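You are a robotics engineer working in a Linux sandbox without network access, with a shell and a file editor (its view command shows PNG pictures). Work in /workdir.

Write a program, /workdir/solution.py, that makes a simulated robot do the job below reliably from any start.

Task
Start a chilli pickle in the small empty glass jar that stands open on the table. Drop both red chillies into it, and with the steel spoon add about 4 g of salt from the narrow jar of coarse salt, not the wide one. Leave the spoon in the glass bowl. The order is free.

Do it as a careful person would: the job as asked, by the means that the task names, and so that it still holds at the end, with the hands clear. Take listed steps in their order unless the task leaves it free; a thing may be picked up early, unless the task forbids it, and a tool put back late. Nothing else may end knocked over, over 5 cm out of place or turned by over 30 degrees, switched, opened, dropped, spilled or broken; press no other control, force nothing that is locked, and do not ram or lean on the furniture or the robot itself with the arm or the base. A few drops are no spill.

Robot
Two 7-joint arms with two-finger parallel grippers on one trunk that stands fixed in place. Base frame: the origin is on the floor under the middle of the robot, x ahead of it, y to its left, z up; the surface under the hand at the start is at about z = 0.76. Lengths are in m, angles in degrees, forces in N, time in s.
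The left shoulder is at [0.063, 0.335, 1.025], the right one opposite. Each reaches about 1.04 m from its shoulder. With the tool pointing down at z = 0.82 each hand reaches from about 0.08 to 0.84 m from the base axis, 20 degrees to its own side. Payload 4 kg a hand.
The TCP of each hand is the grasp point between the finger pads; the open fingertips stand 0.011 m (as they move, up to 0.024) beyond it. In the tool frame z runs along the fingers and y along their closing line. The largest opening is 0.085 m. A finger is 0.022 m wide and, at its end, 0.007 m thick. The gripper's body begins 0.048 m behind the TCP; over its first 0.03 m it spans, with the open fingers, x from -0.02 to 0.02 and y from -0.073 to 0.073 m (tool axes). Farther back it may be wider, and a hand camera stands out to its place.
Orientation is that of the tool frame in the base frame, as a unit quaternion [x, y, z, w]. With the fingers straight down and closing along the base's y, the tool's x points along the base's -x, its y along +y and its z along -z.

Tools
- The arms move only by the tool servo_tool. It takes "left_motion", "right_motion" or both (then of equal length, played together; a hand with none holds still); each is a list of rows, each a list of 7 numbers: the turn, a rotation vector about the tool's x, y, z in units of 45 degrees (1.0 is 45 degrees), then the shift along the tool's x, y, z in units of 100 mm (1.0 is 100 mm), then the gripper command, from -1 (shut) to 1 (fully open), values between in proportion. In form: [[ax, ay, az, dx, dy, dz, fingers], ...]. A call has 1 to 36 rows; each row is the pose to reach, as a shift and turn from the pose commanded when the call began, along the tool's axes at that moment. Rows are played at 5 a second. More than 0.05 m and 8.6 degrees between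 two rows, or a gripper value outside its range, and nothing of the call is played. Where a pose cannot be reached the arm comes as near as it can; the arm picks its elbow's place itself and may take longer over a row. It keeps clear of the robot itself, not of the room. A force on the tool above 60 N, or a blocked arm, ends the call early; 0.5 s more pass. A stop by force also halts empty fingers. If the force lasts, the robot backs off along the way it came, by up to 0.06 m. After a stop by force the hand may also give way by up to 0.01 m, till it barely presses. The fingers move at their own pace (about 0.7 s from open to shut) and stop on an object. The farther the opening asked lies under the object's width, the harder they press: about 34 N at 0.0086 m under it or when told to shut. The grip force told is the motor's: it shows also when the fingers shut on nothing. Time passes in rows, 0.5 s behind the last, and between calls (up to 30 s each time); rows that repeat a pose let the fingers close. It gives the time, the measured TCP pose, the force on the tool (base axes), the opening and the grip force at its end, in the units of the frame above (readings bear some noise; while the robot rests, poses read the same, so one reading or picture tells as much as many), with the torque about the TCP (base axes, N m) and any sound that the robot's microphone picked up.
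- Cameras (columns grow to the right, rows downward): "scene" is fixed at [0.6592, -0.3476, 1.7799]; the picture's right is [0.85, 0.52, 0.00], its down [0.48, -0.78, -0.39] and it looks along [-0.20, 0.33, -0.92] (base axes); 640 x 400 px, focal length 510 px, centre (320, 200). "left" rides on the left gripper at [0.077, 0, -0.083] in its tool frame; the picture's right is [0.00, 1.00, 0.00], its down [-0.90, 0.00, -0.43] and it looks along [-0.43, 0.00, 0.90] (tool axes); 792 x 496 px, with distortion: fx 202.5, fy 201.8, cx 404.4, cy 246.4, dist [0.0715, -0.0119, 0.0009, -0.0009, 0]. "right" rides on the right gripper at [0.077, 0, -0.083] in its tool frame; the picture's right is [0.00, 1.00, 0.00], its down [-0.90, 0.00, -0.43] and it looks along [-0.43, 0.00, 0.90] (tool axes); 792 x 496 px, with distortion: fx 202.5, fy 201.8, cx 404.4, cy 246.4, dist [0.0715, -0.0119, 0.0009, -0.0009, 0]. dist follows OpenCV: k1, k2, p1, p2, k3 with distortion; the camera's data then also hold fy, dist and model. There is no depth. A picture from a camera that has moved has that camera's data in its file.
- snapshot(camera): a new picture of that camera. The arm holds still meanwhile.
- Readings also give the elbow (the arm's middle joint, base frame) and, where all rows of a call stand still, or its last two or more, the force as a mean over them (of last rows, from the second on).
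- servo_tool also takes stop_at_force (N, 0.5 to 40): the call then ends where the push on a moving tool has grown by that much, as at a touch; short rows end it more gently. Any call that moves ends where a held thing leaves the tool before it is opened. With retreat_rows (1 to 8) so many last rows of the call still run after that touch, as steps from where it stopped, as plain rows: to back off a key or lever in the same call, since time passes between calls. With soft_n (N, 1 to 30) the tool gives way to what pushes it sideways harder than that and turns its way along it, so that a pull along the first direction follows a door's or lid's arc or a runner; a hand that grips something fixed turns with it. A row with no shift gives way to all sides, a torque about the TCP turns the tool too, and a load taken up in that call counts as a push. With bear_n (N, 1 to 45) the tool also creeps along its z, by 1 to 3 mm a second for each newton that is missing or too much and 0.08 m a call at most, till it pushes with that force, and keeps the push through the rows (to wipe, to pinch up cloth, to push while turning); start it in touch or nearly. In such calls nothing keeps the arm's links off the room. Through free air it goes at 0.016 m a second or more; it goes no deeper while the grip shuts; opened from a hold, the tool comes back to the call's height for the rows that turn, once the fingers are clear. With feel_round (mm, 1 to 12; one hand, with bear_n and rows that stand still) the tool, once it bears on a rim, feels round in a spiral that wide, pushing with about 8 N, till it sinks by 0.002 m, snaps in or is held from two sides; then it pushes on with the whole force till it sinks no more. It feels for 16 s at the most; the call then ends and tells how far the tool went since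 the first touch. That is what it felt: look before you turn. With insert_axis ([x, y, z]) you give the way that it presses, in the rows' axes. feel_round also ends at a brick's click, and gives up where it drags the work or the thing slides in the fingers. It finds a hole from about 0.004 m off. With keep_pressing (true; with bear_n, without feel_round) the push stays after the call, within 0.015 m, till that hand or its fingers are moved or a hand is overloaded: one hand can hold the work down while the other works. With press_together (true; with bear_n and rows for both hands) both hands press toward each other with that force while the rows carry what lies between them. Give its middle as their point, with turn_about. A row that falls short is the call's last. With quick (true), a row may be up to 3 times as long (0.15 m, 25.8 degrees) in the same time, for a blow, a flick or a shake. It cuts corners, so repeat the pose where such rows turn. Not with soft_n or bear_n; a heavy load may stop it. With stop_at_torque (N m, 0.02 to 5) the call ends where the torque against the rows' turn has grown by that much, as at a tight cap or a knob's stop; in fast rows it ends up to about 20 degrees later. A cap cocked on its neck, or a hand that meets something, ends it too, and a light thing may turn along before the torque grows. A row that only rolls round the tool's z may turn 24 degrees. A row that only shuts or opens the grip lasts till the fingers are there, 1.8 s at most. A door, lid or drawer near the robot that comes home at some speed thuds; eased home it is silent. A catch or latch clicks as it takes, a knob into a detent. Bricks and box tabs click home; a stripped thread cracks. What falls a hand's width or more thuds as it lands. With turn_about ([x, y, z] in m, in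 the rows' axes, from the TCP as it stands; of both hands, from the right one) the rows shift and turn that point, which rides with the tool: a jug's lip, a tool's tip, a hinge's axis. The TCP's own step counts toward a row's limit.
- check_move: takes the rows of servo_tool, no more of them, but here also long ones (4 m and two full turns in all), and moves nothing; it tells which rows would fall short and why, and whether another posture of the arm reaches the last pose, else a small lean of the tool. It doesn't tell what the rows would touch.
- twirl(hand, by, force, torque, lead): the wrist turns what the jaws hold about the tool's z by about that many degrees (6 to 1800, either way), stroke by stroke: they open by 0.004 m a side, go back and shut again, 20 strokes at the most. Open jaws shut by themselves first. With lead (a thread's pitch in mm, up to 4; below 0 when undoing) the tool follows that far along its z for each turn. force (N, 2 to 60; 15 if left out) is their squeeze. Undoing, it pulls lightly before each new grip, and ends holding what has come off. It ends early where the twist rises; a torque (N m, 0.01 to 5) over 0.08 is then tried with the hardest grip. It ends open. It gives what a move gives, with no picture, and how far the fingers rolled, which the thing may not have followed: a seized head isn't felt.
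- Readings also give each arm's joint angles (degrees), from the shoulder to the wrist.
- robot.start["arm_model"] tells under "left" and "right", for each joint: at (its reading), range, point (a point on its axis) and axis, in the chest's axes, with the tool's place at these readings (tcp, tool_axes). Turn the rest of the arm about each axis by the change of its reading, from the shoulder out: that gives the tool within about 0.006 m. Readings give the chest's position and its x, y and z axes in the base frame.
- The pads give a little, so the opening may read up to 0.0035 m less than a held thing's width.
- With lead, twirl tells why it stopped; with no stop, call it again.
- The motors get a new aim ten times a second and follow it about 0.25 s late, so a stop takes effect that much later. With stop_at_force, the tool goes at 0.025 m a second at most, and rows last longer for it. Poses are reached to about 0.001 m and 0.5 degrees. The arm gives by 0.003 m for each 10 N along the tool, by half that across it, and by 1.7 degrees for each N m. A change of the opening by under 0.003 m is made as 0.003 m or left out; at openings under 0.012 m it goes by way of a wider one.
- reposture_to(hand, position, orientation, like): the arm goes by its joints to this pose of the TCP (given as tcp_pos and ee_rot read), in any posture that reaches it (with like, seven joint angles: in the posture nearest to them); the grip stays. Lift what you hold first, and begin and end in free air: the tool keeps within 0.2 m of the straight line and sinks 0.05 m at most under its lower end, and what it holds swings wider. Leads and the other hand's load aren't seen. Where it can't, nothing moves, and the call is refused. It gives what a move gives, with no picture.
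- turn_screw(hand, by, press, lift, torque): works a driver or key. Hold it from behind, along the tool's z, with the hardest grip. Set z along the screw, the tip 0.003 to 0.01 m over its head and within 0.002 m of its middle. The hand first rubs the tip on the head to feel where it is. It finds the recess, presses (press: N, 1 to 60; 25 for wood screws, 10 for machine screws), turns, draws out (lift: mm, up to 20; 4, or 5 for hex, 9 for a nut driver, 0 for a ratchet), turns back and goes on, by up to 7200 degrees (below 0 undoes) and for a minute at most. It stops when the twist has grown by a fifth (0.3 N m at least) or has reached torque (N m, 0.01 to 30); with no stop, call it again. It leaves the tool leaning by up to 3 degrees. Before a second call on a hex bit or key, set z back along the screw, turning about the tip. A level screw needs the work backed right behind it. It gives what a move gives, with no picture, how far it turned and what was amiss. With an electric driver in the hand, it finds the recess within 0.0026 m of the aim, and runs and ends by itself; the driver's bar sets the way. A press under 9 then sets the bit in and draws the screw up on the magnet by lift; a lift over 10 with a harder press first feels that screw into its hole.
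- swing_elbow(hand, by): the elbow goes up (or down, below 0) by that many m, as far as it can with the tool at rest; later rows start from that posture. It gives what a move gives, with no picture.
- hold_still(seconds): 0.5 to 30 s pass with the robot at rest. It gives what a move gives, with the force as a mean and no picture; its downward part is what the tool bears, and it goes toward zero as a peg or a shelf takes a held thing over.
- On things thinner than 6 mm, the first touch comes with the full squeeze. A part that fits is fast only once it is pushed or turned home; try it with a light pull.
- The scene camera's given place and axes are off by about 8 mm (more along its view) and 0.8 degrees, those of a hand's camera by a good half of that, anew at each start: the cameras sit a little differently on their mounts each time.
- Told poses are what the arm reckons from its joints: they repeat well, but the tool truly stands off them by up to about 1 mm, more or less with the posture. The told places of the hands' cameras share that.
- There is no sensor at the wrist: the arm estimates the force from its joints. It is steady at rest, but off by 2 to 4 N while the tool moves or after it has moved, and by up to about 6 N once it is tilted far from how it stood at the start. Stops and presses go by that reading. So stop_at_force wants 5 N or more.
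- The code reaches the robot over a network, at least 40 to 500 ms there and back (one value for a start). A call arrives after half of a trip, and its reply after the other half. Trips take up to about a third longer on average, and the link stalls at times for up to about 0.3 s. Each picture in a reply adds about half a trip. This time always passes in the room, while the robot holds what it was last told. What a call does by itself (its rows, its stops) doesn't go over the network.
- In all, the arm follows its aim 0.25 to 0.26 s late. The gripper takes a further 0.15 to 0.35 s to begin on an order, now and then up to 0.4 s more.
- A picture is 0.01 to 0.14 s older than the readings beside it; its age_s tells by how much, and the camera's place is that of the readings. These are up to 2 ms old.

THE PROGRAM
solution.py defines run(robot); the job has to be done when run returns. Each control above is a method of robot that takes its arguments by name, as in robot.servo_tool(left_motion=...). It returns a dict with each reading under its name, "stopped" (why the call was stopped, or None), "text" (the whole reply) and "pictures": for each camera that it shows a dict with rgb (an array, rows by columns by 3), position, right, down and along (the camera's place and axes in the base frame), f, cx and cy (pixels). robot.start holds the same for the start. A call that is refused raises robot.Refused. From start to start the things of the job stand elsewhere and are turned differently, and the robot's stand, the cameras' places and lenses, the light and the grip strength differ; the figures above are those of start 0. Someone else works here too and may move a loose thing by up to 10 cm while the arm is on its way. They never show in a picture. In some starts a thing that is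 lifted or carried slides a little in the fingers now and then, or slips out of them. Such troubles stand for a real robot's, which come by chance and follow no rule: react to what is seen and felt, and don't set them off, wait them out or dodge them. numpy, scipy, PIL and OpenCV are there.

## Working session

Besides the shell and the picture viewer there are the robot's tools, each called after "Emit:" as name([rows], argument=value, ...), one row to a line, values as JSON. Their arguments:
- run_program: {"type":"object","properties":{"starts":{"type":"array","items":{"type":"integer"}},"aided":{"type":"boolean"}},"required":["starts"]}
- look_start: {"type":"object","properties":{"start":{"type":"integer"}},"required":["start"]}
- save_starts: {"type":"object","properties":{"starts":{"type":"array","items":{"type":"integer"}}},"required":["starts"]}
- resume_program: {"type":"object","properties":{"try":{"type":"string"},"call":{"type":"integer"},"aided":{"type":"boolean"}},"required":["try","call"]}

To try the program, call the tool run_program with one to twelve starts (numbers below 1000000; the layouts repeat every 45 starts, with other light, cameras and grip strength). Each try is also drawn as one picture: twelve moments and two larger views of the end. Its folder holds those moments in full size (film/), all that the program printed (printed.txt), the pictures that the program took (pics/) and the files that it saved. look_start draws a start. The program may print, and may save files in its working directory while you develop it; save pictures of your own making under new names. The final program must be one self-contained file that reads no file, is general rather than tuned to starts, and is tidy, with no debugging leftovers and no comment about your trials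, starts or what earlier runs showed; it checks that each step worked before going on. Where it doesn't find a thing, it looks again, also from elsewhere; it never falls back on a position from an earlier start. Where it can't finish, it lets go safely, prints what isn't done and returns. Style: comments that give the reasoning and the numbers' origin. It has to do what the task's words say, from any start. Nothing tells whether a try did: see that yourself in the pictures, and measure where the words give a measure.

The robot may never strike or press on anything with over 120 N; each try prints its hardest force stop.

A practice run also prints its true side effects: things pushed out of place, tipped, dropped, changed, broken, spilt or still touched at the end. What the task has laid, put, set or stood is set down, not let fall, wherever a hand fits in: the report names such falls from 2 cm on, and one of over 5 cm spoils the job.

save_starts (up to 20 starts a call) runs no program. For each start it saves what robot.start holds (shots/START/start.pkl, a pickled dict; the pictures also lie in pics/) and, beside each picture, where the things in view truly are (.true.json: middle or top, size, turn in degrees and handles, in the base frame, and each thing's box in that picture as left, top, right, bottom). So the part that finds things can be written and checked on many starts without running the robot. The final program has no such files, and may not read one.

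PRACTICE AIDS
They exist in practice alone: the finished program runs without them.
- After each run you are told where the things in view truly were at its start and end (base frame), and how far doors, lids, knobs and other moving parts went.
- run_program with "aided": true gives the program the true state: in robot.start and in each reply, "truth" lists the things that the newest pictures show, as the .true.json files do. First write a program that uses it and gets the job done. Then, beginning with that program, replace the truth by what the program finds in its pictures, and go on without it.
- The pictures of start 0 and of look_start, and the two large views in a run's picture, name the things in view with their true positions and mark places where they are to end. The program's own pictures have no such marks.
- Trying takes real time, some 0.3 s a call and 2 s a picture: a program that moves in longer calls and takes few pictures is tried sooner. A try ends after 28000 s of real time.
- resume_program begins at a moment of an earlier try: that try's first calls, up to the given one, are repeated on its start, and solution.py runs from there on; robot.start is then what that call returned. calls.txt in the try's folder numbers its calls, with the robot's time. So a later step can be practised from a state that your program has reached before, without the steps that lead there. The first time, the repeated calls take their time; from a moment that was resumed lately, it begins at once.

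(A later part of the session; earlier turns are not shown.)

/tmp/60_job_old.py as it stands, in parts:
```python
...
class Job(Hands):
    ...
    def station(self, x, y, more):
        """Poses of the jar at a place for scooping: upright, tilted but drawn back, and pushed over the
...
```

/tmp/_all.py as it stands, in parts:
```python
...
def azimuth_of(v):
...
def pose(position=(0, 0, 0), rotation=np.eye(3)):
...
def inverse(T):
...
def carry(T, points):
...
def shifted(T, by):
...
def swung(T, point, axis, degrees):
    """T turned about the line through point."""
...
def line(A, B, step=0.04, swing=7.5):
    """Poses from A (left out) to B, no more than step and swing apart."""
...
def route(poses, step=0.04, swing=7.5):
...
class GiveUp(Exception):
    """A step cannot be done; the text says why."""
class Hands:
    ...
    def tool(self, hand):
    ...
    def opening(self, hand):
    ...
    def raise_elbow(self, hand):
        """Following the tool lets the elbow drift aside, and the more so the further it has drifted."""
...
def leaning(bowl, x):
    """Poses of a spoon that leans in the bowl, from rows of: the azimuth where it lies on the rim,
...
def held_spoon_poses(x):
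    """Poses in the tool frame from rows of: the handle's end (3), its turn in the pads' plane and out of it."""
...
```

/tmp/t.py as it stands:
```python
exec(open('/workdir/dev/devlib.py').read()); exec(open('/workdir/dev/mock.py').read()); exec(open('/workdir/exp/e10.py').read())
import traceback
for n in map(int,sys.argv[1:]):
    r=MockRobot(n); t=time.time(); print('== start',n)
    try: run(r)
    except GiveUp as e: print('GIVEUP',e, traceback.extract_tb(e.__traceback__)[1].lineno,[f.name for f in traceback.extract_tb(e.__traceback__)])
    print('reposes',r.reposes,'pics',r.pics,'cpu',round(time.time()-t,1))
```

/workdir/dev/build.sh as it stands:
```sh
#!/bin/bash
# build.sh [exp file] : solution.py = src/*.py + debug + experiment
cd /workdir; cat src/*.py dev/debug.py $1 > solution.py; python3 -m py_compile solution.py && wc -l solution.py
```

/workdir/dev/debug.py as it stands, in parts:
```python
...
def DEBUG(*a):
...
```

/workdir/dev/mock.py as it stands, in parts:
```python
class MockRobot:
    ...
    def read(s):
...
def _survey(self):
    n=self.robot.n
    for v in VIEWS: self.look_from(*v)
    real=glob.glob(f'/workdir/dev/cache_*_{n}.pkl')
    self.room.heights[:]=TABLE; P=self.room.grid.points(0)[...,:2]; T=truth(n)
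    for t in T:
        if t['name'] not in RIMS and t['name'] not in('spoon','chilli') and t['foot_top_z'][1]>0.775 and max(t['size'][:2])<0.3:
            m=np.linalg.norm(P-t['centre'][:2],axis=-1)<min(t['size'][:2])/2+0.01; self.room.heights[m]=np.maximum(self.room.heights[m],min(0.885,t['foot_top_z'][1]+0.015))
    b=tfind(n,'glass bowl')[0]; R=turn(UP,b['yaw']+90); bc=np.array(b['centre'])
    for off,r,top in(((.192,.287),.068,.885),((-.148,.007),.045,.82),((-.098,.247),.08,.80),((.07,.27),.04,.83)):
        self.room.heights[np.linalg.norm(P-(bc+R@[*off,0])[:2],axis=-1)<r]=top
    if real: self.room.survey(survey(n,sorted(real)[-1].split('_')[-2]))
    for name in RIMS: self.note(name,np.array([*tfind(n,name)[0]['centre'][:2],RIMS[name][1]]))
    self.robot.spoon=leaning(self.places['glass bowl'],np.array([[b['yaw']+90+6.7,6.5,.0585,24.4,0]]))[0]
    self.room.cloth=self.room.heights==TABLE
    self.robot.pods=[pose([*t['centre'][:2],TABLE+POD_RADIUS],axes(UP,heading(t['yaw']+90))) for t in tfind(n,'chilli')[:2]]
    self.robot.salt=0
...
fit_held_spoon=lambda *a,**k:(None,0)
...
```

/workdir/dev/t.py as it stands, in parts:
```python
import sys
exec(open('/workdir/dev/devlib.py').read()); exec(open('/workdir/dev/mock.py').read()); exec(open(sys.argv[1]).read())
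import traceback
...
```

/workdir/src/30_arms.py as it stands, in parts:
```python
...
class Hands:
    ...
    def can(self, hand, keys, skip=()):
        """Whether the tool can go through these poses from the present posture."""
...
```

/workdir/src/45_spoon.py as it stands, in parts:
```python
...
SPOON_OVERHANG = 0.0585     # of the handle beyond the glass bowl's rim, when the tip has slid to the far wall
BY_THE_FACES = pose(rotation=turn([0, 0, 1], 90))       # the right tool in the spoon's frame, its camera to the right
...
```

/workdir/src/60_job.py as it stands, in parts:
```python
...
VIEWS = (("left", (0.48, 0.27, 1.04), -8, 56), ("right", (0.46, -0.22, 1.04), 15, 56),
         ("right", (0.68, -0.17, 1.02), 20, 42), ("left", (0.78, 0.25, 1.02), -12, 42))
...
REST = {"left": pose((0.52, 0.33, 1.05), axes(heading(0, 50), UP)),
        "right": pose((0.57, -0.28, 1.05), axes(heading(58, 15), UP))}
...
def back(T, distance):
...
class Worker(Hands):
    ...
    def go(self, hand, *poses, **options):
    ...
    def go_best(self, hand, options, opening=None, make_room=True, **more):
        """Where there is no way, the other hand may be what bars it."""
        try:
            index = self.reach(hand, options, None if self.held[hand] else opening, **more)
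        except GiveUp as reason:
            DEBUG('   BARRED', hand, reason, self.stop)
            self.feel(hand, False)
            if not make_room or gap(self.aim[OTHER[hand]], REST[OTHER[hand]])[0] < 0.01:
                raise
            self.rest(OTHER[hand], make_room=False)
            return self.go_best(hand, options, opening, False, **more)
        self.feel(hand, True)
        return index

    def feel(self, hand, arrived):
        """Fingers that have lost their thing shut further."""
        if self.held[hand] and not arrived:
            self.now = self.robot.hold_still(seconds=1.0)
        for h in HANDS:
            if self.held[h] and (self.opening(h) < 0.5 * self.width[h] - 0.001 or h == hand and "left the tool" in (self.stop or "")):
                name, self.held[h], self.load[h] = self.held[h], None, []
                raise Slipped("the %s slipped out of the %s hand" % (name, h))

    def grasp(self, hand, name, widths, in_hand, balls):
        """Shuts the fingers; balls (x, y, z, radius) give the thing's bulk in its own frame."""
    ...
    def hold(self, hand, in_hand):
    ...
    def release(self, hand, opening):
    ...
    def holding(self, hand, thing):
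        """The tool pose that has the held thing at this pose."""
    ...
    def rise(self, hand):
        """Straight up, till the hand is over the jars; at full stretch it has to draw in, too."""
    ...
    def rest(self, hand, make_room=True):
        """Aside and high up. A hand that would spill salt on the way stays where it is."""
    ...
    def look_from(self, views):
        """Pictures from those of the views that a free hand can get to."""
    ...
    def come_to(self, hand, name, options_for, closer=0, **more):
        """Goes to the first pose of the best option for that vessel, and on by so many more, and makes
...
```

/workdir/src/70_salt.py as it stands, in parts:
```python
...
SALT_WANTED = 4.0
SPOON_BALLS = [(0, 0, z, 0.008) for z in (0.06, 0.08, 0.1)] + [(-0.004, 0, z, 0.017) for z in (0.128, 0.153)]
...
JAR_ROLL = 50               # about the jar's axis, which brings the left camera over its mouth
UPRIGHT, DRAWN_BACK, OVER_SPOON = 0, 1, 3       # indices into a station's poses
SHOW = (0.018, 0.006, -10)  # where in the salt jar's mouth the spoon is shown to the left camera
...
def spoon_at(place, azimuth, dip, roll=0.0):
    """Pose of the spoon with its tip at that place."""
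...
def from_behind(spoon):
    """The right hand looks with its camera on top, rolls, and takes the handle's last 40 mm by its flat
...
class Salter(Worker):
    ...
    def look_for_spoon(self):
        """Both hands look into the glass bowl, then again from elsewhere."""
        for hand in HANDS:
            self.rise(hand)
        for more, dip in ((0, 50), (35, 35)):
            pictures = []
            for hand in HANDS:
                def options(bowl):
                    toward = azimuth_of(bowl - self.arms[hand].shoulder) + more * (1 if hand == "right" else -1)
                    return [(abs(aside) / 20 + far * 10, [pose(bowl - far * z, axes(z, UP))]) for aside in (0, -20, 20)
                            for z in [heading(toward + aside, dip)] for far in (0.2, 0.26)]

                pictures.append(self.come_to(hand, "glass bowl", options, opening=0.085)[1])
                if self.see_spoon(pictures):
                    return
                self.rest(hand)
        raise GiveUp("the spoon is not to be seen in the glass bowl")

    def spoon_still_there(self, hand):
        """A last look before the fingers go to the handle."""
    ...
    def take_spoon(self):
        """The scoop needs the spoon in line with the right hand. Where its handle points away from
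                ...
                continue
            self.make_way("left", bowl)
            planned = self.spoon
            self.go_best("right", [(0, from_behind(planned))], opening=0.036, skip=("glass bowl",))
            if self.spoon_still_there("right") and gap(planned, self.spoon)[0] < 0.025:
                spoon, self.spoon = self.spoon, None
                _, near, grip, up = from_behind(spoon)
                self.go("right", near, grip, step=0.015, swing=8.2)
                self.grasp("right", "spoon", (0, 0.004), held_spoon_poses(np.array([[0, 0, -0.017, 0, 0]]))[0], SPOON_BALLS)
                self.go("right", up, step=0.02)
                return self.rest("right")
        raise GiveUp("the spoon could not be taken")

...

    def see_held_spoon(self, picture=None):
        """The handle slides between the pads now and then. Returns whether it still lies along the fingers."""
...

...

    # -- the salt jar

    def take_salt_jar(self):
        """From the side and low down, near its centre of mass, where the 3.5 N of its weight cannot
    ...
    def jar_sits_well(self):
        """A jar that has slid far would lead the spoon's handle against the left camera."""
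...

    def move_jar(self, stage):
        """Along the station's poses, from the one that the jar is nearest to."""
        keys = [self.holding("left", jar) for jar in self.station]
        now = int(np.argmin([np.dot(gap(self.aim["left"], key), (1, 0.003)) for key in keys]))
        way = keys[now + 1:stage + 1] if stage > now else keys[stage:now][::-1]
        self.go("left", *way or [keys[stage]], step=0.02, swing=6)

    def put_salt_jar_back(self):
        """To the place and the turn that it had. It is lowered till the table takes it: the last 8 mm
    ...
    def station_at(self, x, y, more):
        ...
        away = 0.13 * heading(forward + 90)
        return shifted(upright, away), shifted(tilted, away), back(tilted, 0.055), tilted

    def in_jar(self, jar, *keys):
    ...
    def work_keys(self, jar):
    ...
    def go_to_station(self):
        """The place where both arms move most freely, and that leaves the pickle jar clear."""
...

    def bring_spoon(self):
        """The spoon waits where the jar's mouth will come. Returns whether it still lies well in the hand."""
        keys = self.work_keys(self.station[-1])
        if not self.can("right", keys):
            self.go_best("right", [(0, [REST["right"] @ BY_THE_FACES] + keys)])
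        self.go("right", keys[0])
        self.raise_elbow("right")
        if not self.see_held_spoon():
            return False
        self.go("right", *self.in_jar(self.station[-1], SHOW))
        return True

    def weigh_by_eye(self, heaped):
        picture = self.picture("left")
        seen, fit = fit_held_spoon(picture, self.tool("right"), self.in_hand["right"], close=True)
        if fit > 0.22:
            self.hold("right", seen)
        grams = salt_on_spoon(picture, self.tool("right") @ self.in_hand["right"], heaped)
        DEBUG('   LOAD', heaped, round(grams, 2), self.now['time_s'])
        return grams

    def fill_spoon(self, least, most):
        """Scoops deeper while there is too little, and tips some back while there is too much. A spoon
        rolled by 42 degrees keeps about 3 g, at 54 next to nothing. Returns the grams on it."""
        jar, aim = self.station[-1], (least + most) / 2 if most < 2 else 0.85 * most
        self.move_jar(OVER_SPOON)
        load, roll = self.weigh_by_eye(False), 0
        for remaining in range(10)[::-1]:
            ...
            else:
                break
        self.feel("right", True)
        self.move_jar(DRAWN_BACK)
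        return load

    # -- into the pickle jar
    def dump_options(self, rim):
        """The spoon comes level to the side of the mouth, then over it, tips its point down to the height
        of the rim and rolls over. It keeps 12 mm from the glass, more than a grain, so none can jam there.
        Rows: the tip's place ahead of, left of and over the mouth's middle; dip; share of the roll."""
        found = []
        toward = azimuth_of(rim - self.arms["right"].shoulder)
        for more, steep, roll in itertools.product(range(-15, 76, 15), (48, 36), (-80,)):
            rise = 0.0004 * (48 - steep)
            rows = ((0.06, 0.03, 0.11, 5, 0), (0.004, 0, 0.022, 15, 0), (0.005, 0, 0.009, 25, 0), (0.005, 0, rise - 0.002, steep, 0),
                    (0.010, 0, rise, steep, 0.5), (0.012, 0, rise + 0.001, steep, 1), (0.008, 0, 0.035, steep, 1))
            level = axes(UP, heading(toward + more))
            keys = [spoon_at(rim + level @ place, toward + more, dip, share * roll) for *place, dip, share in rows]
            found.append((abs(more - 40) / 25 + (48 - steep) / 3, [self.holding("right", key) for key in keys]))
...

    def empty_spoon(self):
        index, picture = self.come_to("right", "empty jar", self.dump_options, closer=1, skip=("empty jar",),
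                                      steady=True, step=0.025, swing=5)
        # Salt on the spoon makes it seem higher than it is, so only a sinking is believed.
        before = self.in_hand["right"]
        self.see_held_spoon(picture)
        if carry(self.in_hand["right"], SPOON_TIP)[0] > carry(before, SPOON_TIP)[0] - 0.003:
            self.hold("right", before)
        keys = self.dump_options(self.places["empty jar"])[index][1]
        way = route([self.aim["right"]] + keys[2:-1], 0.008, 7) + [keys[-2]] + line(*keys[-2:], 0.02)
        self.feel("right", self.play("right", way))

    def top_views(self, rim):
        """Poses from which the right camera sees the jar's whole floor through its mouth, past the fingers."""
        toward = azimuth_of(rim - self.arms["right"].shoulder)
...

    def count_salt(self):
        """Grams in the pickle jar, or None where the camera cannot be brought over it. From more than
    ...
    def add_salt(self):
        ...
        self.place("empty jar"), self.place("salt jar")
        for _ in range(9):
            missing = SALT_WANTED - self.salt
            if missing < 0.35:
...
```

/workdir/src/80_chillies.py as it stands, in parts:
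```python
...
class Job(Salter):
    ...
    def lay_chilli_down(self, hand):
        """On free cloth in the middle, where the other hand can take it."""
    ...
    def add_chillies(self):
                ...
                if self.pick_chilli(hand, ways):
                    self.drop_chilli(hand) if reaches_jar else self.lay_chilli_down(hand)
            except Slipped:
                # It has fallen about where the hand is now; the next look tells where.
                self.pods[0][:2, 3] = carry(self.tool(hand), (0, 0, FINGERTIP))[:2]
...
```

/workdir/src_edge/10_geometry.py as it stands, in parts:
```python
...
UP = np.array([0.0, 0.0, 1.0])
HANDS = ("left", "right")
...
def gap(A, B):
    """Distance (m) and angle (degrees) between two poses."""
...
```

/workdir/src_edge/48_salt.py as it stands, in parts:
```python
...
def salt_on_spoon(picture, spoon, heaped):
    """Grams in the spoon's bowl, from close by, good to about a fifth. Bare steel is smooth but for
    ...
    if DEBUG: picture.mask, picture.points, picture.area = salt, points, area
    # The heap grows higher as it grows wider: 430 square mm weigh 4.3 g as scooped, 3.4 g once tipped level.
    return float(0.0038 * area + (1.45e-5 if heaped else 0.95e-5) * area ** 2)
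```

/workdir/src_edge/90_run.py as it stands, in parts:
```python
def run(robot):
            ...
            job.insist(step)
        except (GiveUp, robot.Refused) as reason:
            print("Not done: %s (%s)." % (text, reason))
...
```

View /workdir/view/a.png

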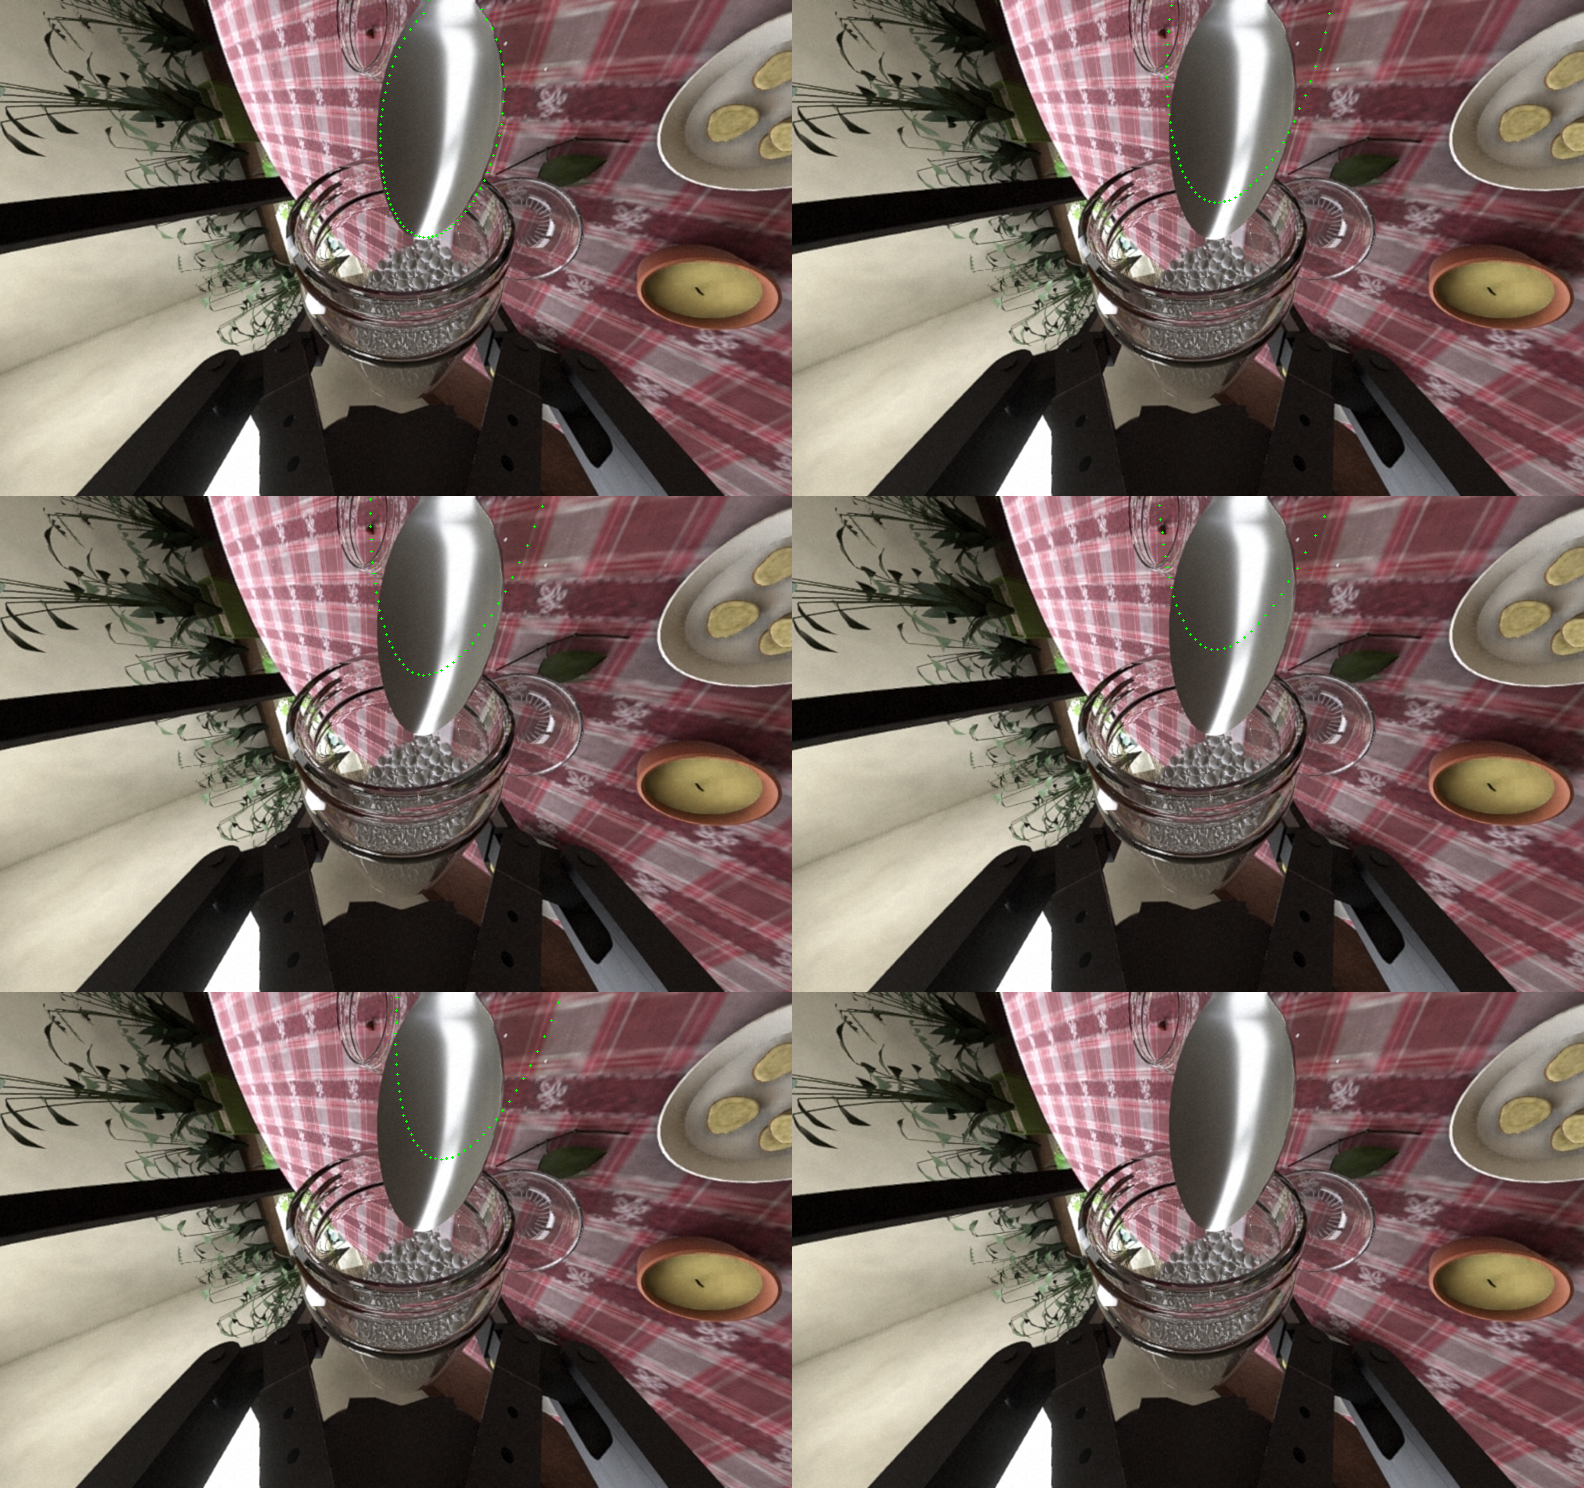

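```bash
cd /workdir && python3 - <<'EOF'
p='src/60_job.py'; s=open(p).read()
def rep(a,b):
    global s
    assert s.count(a)==1,(s.count(a),a)
    s=s.replace(a,b)
def between(a,b,new):
    global s
    i=s.index(a); j=s.index(b,i) if b else len(s)
    s=s[:i]+new+s[j:]
rep('''            if self.held[h] and (self.opening(h) < 0.5 * self.width[h] - 0.001 or h == hand and "left the tool" in (self.stop or "")):
                name, self.held[h], self.load[h] = self.held[h], None, []
                raise''','''            if self.held[h] and (self.opening(h) < 0.35 * self.width[h] or h == hand and "left the tool" in (self.stop or "")):
                name = self.held[h]
                self.release(h, self.width[h] + 0.02)
                raise''')
open(p,'w').write(s)

p='src/70_salt.py'; s=open(p).read()
rep("UPRIGHT, DRAWN_BACK, OVER_SPOON = 0, 1, 3       # indices into a station's poses","UPRIGHT, DRAWN_BACK, JUST_SHORT, OVER_SPOON = range(4)      # the jar's poses at the place of scooping")
rep('''        """Both hands look into the glass bowl, then again from elsewhere."""
        for hand in HANDS:
            self.rise(hand)
        for more, dip in ((0, 50), (35, 35)):
            pictures = []
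            for hand in HANDS:
''','''        """The free hands look into the glass bowl, then again from elsewhere."""
        for hand in HANDS:
            self.rise(hand)
        for more, dip in ((0, 50), (35, 35)):
            pictures = []
            for hand in (h for h in HANDS if not self.held[h]):
''')
rep('''                self.grasp("right", "spoon", (0, 0.004), held_spoon_poses(np.array([[0, 0, -0.017, 0, 0]]))[0], SPOON_BALLS)
                self.go("right", up, step=0.02)
                return self.rest("right")
''','''                self.grasp("right", "spoon", (0.0008, 0.004), pose((0, 0, -0.017)) @ inverse(BY_THE_FACES), SPOON_BALLS)
                self.on_spoon = 0.0
                return self.go("right", up, step=0.02)
''')
between('    def see_held_spoon','    # -- the salt jar','''    def see_held_spoon(self, picture):
        """The handle slides and turns between the pads now and then. Returns whether they still have
        25 mm of it, and it still lies along them."""
        for more in (0, 12, -12, 24, -24):
            guess = swung(self.in_hand["right"], np.array([0, 0, 0.01]), [0, 1, 0], more)
            seen, fit = fit_held_spoon(picture, self.tool("right"), guess)
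            if fit > (0.3 if more else 0.22):
                self.hold("right", seen)
                break
        held = self.in_hand["right"]
        return held[2, 3] < 0 and abs(carry(held, (0, 0, 0.025))[0]) < 0.009 and held[2, 2] > np.cos(np.radians(13))

    def show_spoon(self):
        """The right camera cannot see the spoon past its own finger, so the free left hand looks at it."""
        self.rise("right")
        self.go_best("right", [(0, [self.holding("right", spoon_at(np.array([0.64, 0.03, 1.0]), 75, 5))])])
        self.rise("left")
        return all([self.see_held_spoon(picture) for picture in self.look_from([("left", (0.60, 0.04, 1.07), -10, 45)])])

    def lay_spoon_down(self):
        """Leans the spoon in the glass bowl, 1 mm over where it will rest and with its tip 4 mm short of
        the far wall, so that it doesn't push the bowl."""
        def options(bowl):
            toward = azimuth_of(self.arms["right"].shoulder - bowl)
            rests = leaning(bowl, np.array([[toward + more, 0, SPOON_OVERHANG + 0.004, 0.001] for more in range(-45, 46, 15)]))
            grips = [self.holding("right", rest) for rest in rests]
            return [(abs(k - 3), [shifted(back(grip, 0.01), 0.09 * UP), shifted(grip, 0.015 * UP), grip, back(grip, 0.055),
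                                  from_behind(rest)[0]]) for k, (grip, rest) in enumerate(zip(grips, rests))]

        self.show_spoon()
        self.rest("left")
        index, _ = self.come_to("right", "glass bowl", options, skip=("glass bowl",))
        _, near, grip, *away = options(self.places["glass bowl"])[index][1]
        self.go("right", near, step=0.02)
        self.go("right", grip, step=0.005)
        self.release("right", 0.036)
        self.go("right", *away, step=0.025, swing=8.2)
        self.spoon_still_there("right")

''')
rep('''    def move_jar(self, stage):
        """Along the station's poses, from the one that the jar is nearest to."""
        keys = [self.holding("left", jar) for jar in self.station]
        now = int(np.argmin([np.dot(gap(self.aim["left"], key), (1, 0.003)) for key in keys]))
        way = keys[now + 1:stage + 1] if stage > now else keys[stage:now][::-1]
        self.go("left", *way or [keys[stage]], step=0.02, swing=6)
''','''    def jar_stage(self):
        return int(np.argmin([np.dot(gap(self.aim["left"], self.holding("left", jar)), (1, 0.003)) for jar in self.station]))

    def move_jar(self, stage):
        """Along the station's poses, from the one that the jar is nearest to."""
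        keys, now = [self.holding("left", jar) for jar in self.station], self.jar_stage()
        way = keys[now + 1:stage + 1] if stage > now else keys[stage:now][::-1]
        self.go("left", *way or [keys[stage]], step=0.02, swing=6)

    def part_hands(self):
        """The jar draws back from the spoon, which first comes to the middle of its mouth."""
        if self.held["left"] and self.station and self.jar_stage() > DRAWN_BACK:
            if self.held["right"] and gap(self.aim["right"], *self.in_jar(self.station[-1], SHOW))[0] > 0.005:
                self.go("right", *self.in_jar(self.station[-1], SHOW), step=0.01, swing=5)
            self.move_jar(DRAWN_BACK)
''')
rep('''        return shifted(upright, away), shifted(tilted, away), back(tilted, 0.055), tilted''','''        return shifted(upright, away), shifted(tilted, away), back(tilted, 0.027), tilted''')
between('    def bring_spoon','    def fill_spoon','''    def bring_spoon(self):
        """The spoon waits where the jar's mouth will come. The jar stops just short of it, where the left
        camera sees the spoon's point. Returns whether the spoon still lies well in the hand."""
        keys = self.work_keys(self.station[-1])
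        if not self.can("right", keys):
            self.go_best("right", [(0, [REST["right"] @ BY_THE_FACES] + keys)])
        self.go("right", keys[0])
        self.raise_elbow("right")
        self.move_jar(JUST_SHORT)
        if not self.see_held_spoon(self.picture("left")):
            return False
        self.go("right", *self.in_jar(self.station[-1], SHOW))
        self.move_jar(OVER_SPOON)
        return True

    def weigh_by_eye(self, heaped):
        picture = self.picture("left")
        self.see_held_spoon(picture)
        grams = salt_on_spoon(picture, self.tool("right") @ self.in_hand["right"], heaped)
        DEBUG('   LOAD', heaped, round(grams, 2), self.now['time_s'])
        return grams

''')
rep('''next to nothing. Returns the grams on it."""''','''next to nothing."""''')
rep('''        self.move_jar(OVER_SPOON)
        load, roll =''','''        load, roll =''')
rep('''        self.feel("right", True)
        self.move_jar(DRAWN_BACK)
        return load
''','''        self.on_spoon = load
''')
rep('''        for more, steep, roll in itertools.product(range(-15, 76, 15), (48, 36), (-80,)):''','''        for more, steep in itertools.product(range(-15, 76, 15), (48, 36)):''')
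rep('''(0.010, 0, rise, steep, 0.5), (0.012, 0, rise + 0.001, steep, 1), (0.008, 0, 0.035, steep, 1))''','''(0.010, 0, rise, steep, -40), (0.012, 0, rise + 0.001, steep, -80), (0.008, 0, 0.035, steep, -80))''')
rep('''toward + more, dip, share * roll) for *place, dip, share in rows]''','''toward + more, dip, roll) for *place, dip, roll in rows]''')
rep('''dip; share of the roll."""''','''dip; roll."""''')
between('    def empty_spoon','    def top_views','''    def empty_spoon(self):
        index, _ = self.come_to("right", "empty jar", self.dump_options, closer=1, skip=("empty jar",),
                                steady=True, step=0.025, swing=5)
        keys = self.dump_options(self.places["empty jar"])[index][1]
        self.go("right", *route([self.aim["right"]] + keys[2:-1], 0.008, 7), keys[-2], *line(*keys[-2:], 0.02))
        before, load = self.salt, self.on_spoon
        self.salt, self.on_spoon = before + load, 0.0
        counted = self.count_salt()
        if counted is not None:
            # Glare or a hidden corner can spoil a count, so it may only correct the estimate so far.
            self.salt = float(np.clip(counted, before + 0.55 * load - 0.3, before + 1.45 * load + 0.3))
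        DEBUG('   SALT load %.2f counted %s total %.2f' % (load, counted, self.salt), self.now['time_s'])

''')
between('        for _ in range(9):\n            missing','','''        for _ in range(40):
            self.part_hands()
            missing = SALT_WANTED - self.salt
            if missing < 0.45:
                return
            if not self.held["right"]:
                self.return_salt_jar()
                self.take_spoon()
                if not self.show_spoon():
                    self.lay_spoon_down()
            elif self.on_spoon:
                self.empty_spoon()
            elif not self.held["left"]:
                self.rest("right")
                self.take_salt_jar()
            elif not self.jar_sits_well():
                self.return_salt_jar()
            elif not self.station:
                self.go_to_station()
            elif self.bring_spoon():
                self.fill_spoon(0.62 * missing if missing > 2.5 else max(missing - 0.3, 0.15), 0.91 * missing + 0.35)
            else:
                self.return_salt_jar()
                self.lay_spoon_down()
        raise GiveUp("only about %.1f g are in the jar" % self.salt)

    def return_salt_jar(self):
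        if self.held["left"] == "salt jar":
            self.part_hands()
            self.rest("right")
            self.put_salt_jar_back()
            self.rise("left")

    def return_spoon(self):
        if self.held["right"] == "spoon":
            self.lay_spoon_down()
        if self.spoon is None:
            self.look_for_spoon()
''')
open(p,'w').write(s)

p='src/48_salt.py'; s=open(p).read()
rep("(1.45e-5 if heaped else 0.95e-5)","(1.75e-5 if heaped else 0.95e-5)")
rep("weigh 4.3 g as scooped","weigh 4.9 g as scooped")
open(p,'w').write(s)
p='src/90_run.py'; s=open(p).read()
rep("except (GiveUp, robot.Refused) as reason","except GiveUp as reason")
open(p,'w').write(s)
p='src/80_chillies.py'; s=open(p).read()
rep('''                self.lay_chilli_down(hand)
            self.rise(hand)
            self.rest(hand)''','''                self.lay_chilli_down(hand)
            self.rest(hand)''')
open(p,'w').write(s)
p='dev/mock.py'; s=open(p).read()
rep(".0585,24.4,0]",".0585,0]")
rep("for v in VIEWS: self.look_from(*v)","self.look_from(VIEWS)")
open(p,'w').write(s)
EOF
Q=2 python3 dev/t.py exp/none.py 1 4 6
```

```text
== start 1
STEP look over the table 16.2
STEP add the salt 142.7
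STEP put the salt jar back 165.6
STEP leave the spoon in the glass bowl 184.0
STEP drop both red chillies in 238.7
STEP clear the hands 242.9
In the jar: about 4.0 g of salt and 2 red chillies.
t 243 reposes 0 pics 38 cpu 5.2
== start 4
STEP look over the table 16.6
STEP add the salt 145.7
STEP put the salt jar back 171.4
STEP leave the spoon in the glass bowl 198.0
STEP drop both red chillies in 256.1
STEP clear the hands 259.9
In the jar: about 4.0 g of salt and 2 red chillies.
t 260 reposes 1 pics 38 cpu 5.6
== start 6
STEP look over the table 16.6
STEP add the salt 144.3
STEP put the salt jar back 170.0
STEP leave the spoon in the glass bowl 187.6
STEP drop both red chillies in 242.3
STEP clear the hands 246.7
In the jar: about 4.0 g of salt and 2 red chillies.
t 247 reposes 0 pics 38 cpu 5.5
```

```bash
cd /workdir && (Q=1 python3 dev/t.py exp/none.py 0 2 3 5 7 8 9 10 11 12 13 14 15 16 > /tmp/m1.txt 2>&1 & Q=1 python3 dev/t.py exp/none.py 17 18 19 20 21 22 23 24 25 26 27 28 29 > /tmp/m2.txt 2>&1; wait); cat /tmp/m1.txt /tmp/m2.txt | grep -v "^In the jar: about 4.0 g of salt and 2" | paste -sd' ' | sed 's/== /\n/g'
```

```text
start 0 t 250 reposes 1 pics 38 cpu 6.5 
start 2 t 250 reposes 0 pics 38 cpu 6.7 
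start 3 t 248 reposes 0 pics 38 cpu 7.7 
start 5 t 245 reposes 0 pics 38 cpu 8.2 
start 7 t 261 reposes 0 pics 38 cpu 8.0 
start 8 t 259 reposes 1 pics 38 cpu 7.5 
start 9 t 243 reposes 0 pics 38 cpu 7.3 
start 10 t 250 reposes 1 pics 38 cpu 6.2 
start 11 t 246 reposes 0 pics 38 cpu 6.2 
start 12 t 254 reposes 0 pics 38 cpu 7.5 
start 13 t 247 reposes 0 pics 38 cpu 8.5 
start 14 t 248 reposes 0 pics 38 cpu 7.1 
start 15 t 246 reposes 0 pics 38 cpu 5.0 
start 16 Trying again: the left hand has no clear way to the place. Trying again: the left hand has no clear way to the place. Not done: add the salt (the left hand has no clear way to the place). Trying again: no further red chilli is to be seen. Trying again: no further red chilli is to be seen. Not done: drop both red chillies in (no further red chilli is to be seen). In the jar: about 0.0 g of salt and 0 red chillies. t 108 reposes 0 pics 34 cpu 4.5 
start 17 t 255 reposes 1 pics 38 cpu 6.6 
start 18 Trying again: the spoon could not be taken. Trying again: the right hand has no level way to the place. Not done: add the salt (the right hand has no level way to the place). In the jar: about 0.0 g of salt and 2 red chillies. t 327 reposes 0 pics 35 cpu 12.0 
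start 19 t 245 reposes 0 pics 38 cpu 6.1 
start 20 t 249 reposes 0 pics 38 cpu 6.8 
start 21 t 243 reposes 0 pics 38 cpu 6.5 
start 22 t 244 reposes 0 pics 38 cpu 6.3 
start 23 t 252 reposes 0 pics 38 cpu 6.6 
start 24 t 242 reposes 0 pics 38 cpu 6.5 
start 25 Trying again: the left hand has no clear way to the place. Trying again: the left hand has no clear way to the place. Not done: add the salt (the left hand has no clear way to the place). Trying again: 1 lie out of reach. Trying again: 1 lie out of reach. Not done: drop both red chillies in (1 lie out of reach). In the jar: about 0.0 g of salt and 0 red chillies. t 26 reposes 0 pics 4 cpu 2.7 
start 26 t 255 reposes 0 pics 38 cpu 6.8 
start 27 t 247 reposes 1 pics 38 cpu 7.2 
start 28 t 250 reposes 1 pics 38 cpu 7.4 
start 29 t 252 reposes 0 pics 38 cpu 7.3
```

```bash
cd /workdir && dev/build.sh exp/none.py && python3 -c "import ast;ast.parse(open('solution.py').read())"
```

```text
1898 solution.py
```

Emit:
run_program(starts=[13,14,17,19], aided=true)

```text
start 13: the program ran to its end; ended at 277 s after 140 calls; force stops 0; side effects: none; picture: runs/018_start13/film.png
truly, at the start (base frame, m): chilli middle [0.24, -0.205, 0.763], turned 161.0 degrees; empty jar middle [0.878, 0.015, 0.819], turned -70.0 degrees; chilli middle [0.406, -0.355, 0.764], turned -51.0 degrees; spoon middle [0.683, 0.16, 0.8], turned 13.0 degrees; salt jar middle [0.8, 0.282, 0.821], turned -108.0 degrees; glass bowl middle [0.638, 0.158, 0.787], turned -90.0 degrees; candle middle [0.49, 0.165, 0.782], turned -90.0 degrees; ginger slice middle [0.504, 0.047, 0.773], turned -170.0 degrees; ginger slice middle [0.502, 0.048, 0.768], turned -90.0 degrees; ginger slice middle [0.499, 0.019, 0.768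], turned -20.0 degrees; ginger slice middle [0.533, 0.04, 0.768], turned 120.0 degrees; white saucer middle [0.515, 0.03, 0.769], turned -90.0 degrees; ginger slice middle [0.527, 0.009, 0.767], turned 50.0 degrees; leafy twig middle [0.634, 0.082, 0.766], turned -90.0 degrees; lemon wedge middle [0.521, 0.381, 0.77], turned -85.0 degrees; lemon wedge middle [0.552, 0.381, 0.771], turned -88.0 degrees
truly, at the end (base frame, m): chilli middle [0.889, 0.016, 0.805], turned 47.0 degrees; empty jar middle [0.878, 0.017, 0.819], turned -70.0 degrees; chilli middle [0.875, 0.028, 0.795], turned -149.0 degrees; spoon middle [0.617, 0.125, 0.799], turned -125.0 degrees; salt jar middle [0.8, 0.282, 0.821], turned -108.0 degrees; glass bowl middle [0.64, 0.16, 0.787], turned -90.0 degrees; lemon wedge middle [0.521, 0.381, 0.77], turned -85.0 degrees; lemon wedge middle [0.552, 0.381, 0.771], turned -88.0 degrees; lemon wedge middle [0.582, 0.381, 0.77], turned -100.0 degrees; lemon wedge middle [0.522, 0.427, 0.77], turned -98.0 degrees; chilli middle [0.509, -0.273, 0.763], turned -95.0 degrees; lemon wedge middle [0.553, 0.43, 0.771], turned -91.0 degrees; steel plate middle [0.54, 0.405, 0.77], turned -90.0 degrees; chilli middle [0.508, -0.335, 0.763], turned -89.0 degrees; lemon wedge middle [0.581, 0.43, 0.77], turned -83.0 degrees; chilli middle [0.509, -0.203, 0.764], turned -90.0 degrees
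In the jar: about 4.1 g of salt and 2 red chillies.

start 14: the program ran to its end; ended at 305 s after 180 calls; force stops 0; side effects: none; picture: runs/018_start14/film.png
truly, at the start (base frame, m): chilli middle [0.31, 0.037, 0.763], turned 71.0 degrees; empty jar middle [0.657, -0.029, 0.819], turned 179.0 degrees; chilli middle [0.275, -0.094, 0.764], turned 6.0 degrees; spoon middle [0.683, 0.16, 0.8], turned 13.0 degrees; salt jar middle [0.858, 0.033, 0.821], turned -12.0 degrees; glass bowl middle [0.638, 0.158, 0.787], turned -90.0 degrees; candle middle [0.49, 0.165, 0.782], turned -90.0 degrees; ginger slice middle [0.504, 0.047, 0.773], turned -170.0 degrees; turmeric slice middle [0.497, -0.114, 0.767], turned 50.0 degrees; turmeric slice middle [0.502, -0.08, 0.768], turned 120.0 degrees; turmeric slice middle [0.519, -0.097, 0.773], turned -170.0 degrees; ginger slice middle [0.502, 0.048, 0.768], turned -90.0 degrees; turmeric slice middle [0.517, -0.1, 0.768], turned -90.0 degrees; blue saucer middle [0.515, -0.105, 0.769], turned -90.0 degrees; turmeric slice middle [0.526, -0.122, 0.769], turned -20.0 degrees; ginger slice middle [0.533, 0.04, 0.768], turned 120.0 degrees
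truly, at the end (base frame, m): chilli middle [0.734, -0.006, 0.807], turned 83.0 degrees; empty jar middle [0.72, -0.004, 0.819], turned -175.0 degrees; chilli middle [0.718, 0.004, 0.793], turned -155.0 degrees; spoon middle [0.609, 0.132, 0.799], turned -141.0 degrees; salt jar middle [0.856, 0.034, 0.821], turned -18.0 degrees; glass bowl middle [0.64, 0.16, 0.787], turned -90.0 degrees; lemon wedge middle [0.521, 0.381, 0.77], turned -85.0 degrees; lemon wedge middle [0.552, 0.381, 0.771], turned -88.0 degrees; lemon wedge middle [0.582, 0.381, 0.77], turned -100.0 degrees; chilli middle [0.509, -0.273, 0.763], turned -95.0 degrees; lemon wedge middle [0.522, 0.427, 0.77], turned -98.0 degrees; lemon wedge middle [0.553, 0.43, 0.771], turned -91.0 degrees; steel plate middle [0.54, 0.405, 0.77], turned -90.0 degrees; chilli middle [0.508, -0.335, 0.763], turned -89.0 degrees; lemon wedge middle [0.581, 0.43, 0.77], turned -83.0 degrees; chilli middle [0.509, -0.203, 0.764], turned -90.0 degrees
In the jar: about 4.5 g of salt and 2 red chillies.

start 17: the program ran to its end; ended at 265 s after 149 calls; force stops 0; side effects: none; picture: runs/018_start17/film.png
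truly, at the start (base frame, m): chilli middle [0.36, -0.044, 0.763], turned -49.0 degrees; empty jar middle [0.81, 0.071, 0.819], turned 17.0 degrees; chilli middle [0.25, -0.128, 0.764], turned -75.0 degrees; spoon middle [0.683, 0.21, 0.8], turned 13.0 degrees; salt jar middle [0.855, 0.375, 0.821], turned -159.0 degrees; glass bowl middle [0.638, 0.208, 0.787], turned -90.0 degrees; candle middle [0.49, 0.215, 0.782], turned -90.0 degrees; ginger slice middle [0.504, 0.097, 0.773], turned -170.0 degrees; ginger slice middle [0.502, 0.098, 0.768], turned -90.0 degrees; ginger slice middle [0.499, 0.069, 0.768], turned -20.0 degrees; white saucer middle [0.515, 0.08, 0.769], turned -90.0 degrees; ginger slice middle [0.533, 0.09, 0.768], turned 120.0 degrees; lemon wedge middle [0.521, 0.431, 0.77], turned -85.0 degrees; turmeric slice middle [0.497, -0.064, 0.767], turned 50.0 degrees; turmeric slice middle [0.519, -0.047, 0.773], turned -170.0 degrees; ginger slice middle [0.527, 0.059, 0.767], turned 50.0 degrees
truly, at the end (base frame, m): chilli middle [0.85, 0.103, 0.801], turned -22.0 degrees; empty jar middle [0.85, 0.093, 0.819], turned 17.0 degrees; chilli middle [0.855, 0.094, 0.792], turned -110.0 degrees; spoon middle [0.606, 0.185, 0.8], turned -132.0 degrees; salt jar middle [0.855, 0.375, 0.821], turned -153.0 degrees; glass bowl middle [0.641, 0.211, 0.787], turned -90.0 degrees; lemon wedge middle [0.521, 0.431, 0.77], turned -85.0 degrees; chilli middle [0.508, -0.285, 0.763], turned -89.0 degrees; lemon wedge middle [0.552, 0.431, 0.771], turned -88.0 degrees; candle middle [0.49, 0.215, 0.782], turned -90.0 degrees; garlic bulb middle [0.666, -0.315, 0.771], turned 35.0 degrees; chilli middle [0.509, -0.223, 0.763], turned -95.0 degrees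; lemon wedge middle [0.582, 0.431, 0.77], turned -100.0 degrees; garlic bulb middle [0.656, -0.349, 0.772], turned -127.0 degrees; turmeric root middle [0.509, -0.384, 0.768], turned -90.0 degrees; steel plate middle [0.54, 0.455, 0.77], turned -90.0 degrees
In the jar: about 4.8 g of salt and 2 red chillies.

start 19: the program ran to its end; ended at 261 s after 154 calls; force stops 0; side effects: new jar was pushed out of place; picture: runs/018_start19/film.png
truly, at the start (base frame, m): chilli middle [0.383, -0.184, 0.763], turned 17.0 degrees; empty jar middle [0.79, 0.034, 0.819], turned -134.0 degrees; chilli middle [0.357, -0.279, 0.764], turned 92.0 degrees; spoon middle [0.683, 0.16, 0.8], turned 13.0 degrees; salt jar middle [0.74, 0.298, 0.821], turned 111.0 degrees; glass bowl middle [0.638, 0.158, 0.787], turned -90.0 degrees; candle middle [0.49, 0.165, 0.782], turned -90.0 degrees; chilli middle [0.509, -0.203, 0.764], turned -90.0 degrees; turmeric slice middle [0.497, -0.114, 0.767], turned 50.0 degrees; chilli middle [0.509, -0.273, 0.763], turned -95.0 degrees; turmeric slice middle [0.519, -0.097, 0.773], turned -170.0 degrees; turmeric slice middle [0.526, -0.122, 0.769], turned -20.0 degrees; blue saucer middle [0.515, -0.105, 0.769], turned -90.0 degrees; turmeric slice middle [0.517, -0.1, 0.768], turned -90.0 degrees; turmeric slice middle [0.502, -0.08, 0.768], turned 120.0 degrees; chilli middle [0.508, -0.335, 0.763], turned -89.0 degrees
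truly, at the end (base frame, m): chilli middle [0.863, 0.08, 0.806], turned 146.0 degrees; empty jar middle [0.854, 0.074, 0.819], turned -133.0 degrees; chilli middle [0.861, 0.081, 0.793], turned 140.0 degrees; spoon middle [0.604, 0.137, 0.799], turned -136.0 degrees; salt jar middle [0.741, 0.298, 0.821], turned 107.0 degrees; glass bowl middle [0.64, 0.162, 0.787], turned -91.0 degrees; lemon wedge middle [0.521, 0.381, 0.77], turned -85.0 degrees; lemon wedge middle [0.552, 0.381, 0.771], turned -88.0 degrees; lemon wedge middle [0.582, 0.381, 0.77], turned -100.0 degrees; chilli middle [0.509, -0.273, 0.763], turned -95.0 degrees; lemon wedge middle [0.522, 0.427, 0.77], turned -98.0 degrees; lemon wedge middle [0.553, 0.43, 0.771], turned -91.0 degrees; steel plate middle [0.54, 0.405, 0.77], turned -90.0 degrees; chilli middle [0.508, -0.335, 0.763], turned -89.0 degrees; lemon wedge middle [0.581, 0.43, 0.77], turned -83.0 degrees; chilli middle [0.509, -0.203, 0.764], turned -90.0 degrees
In the jar: about 5.0 g of salt and 2 red chillies.
```

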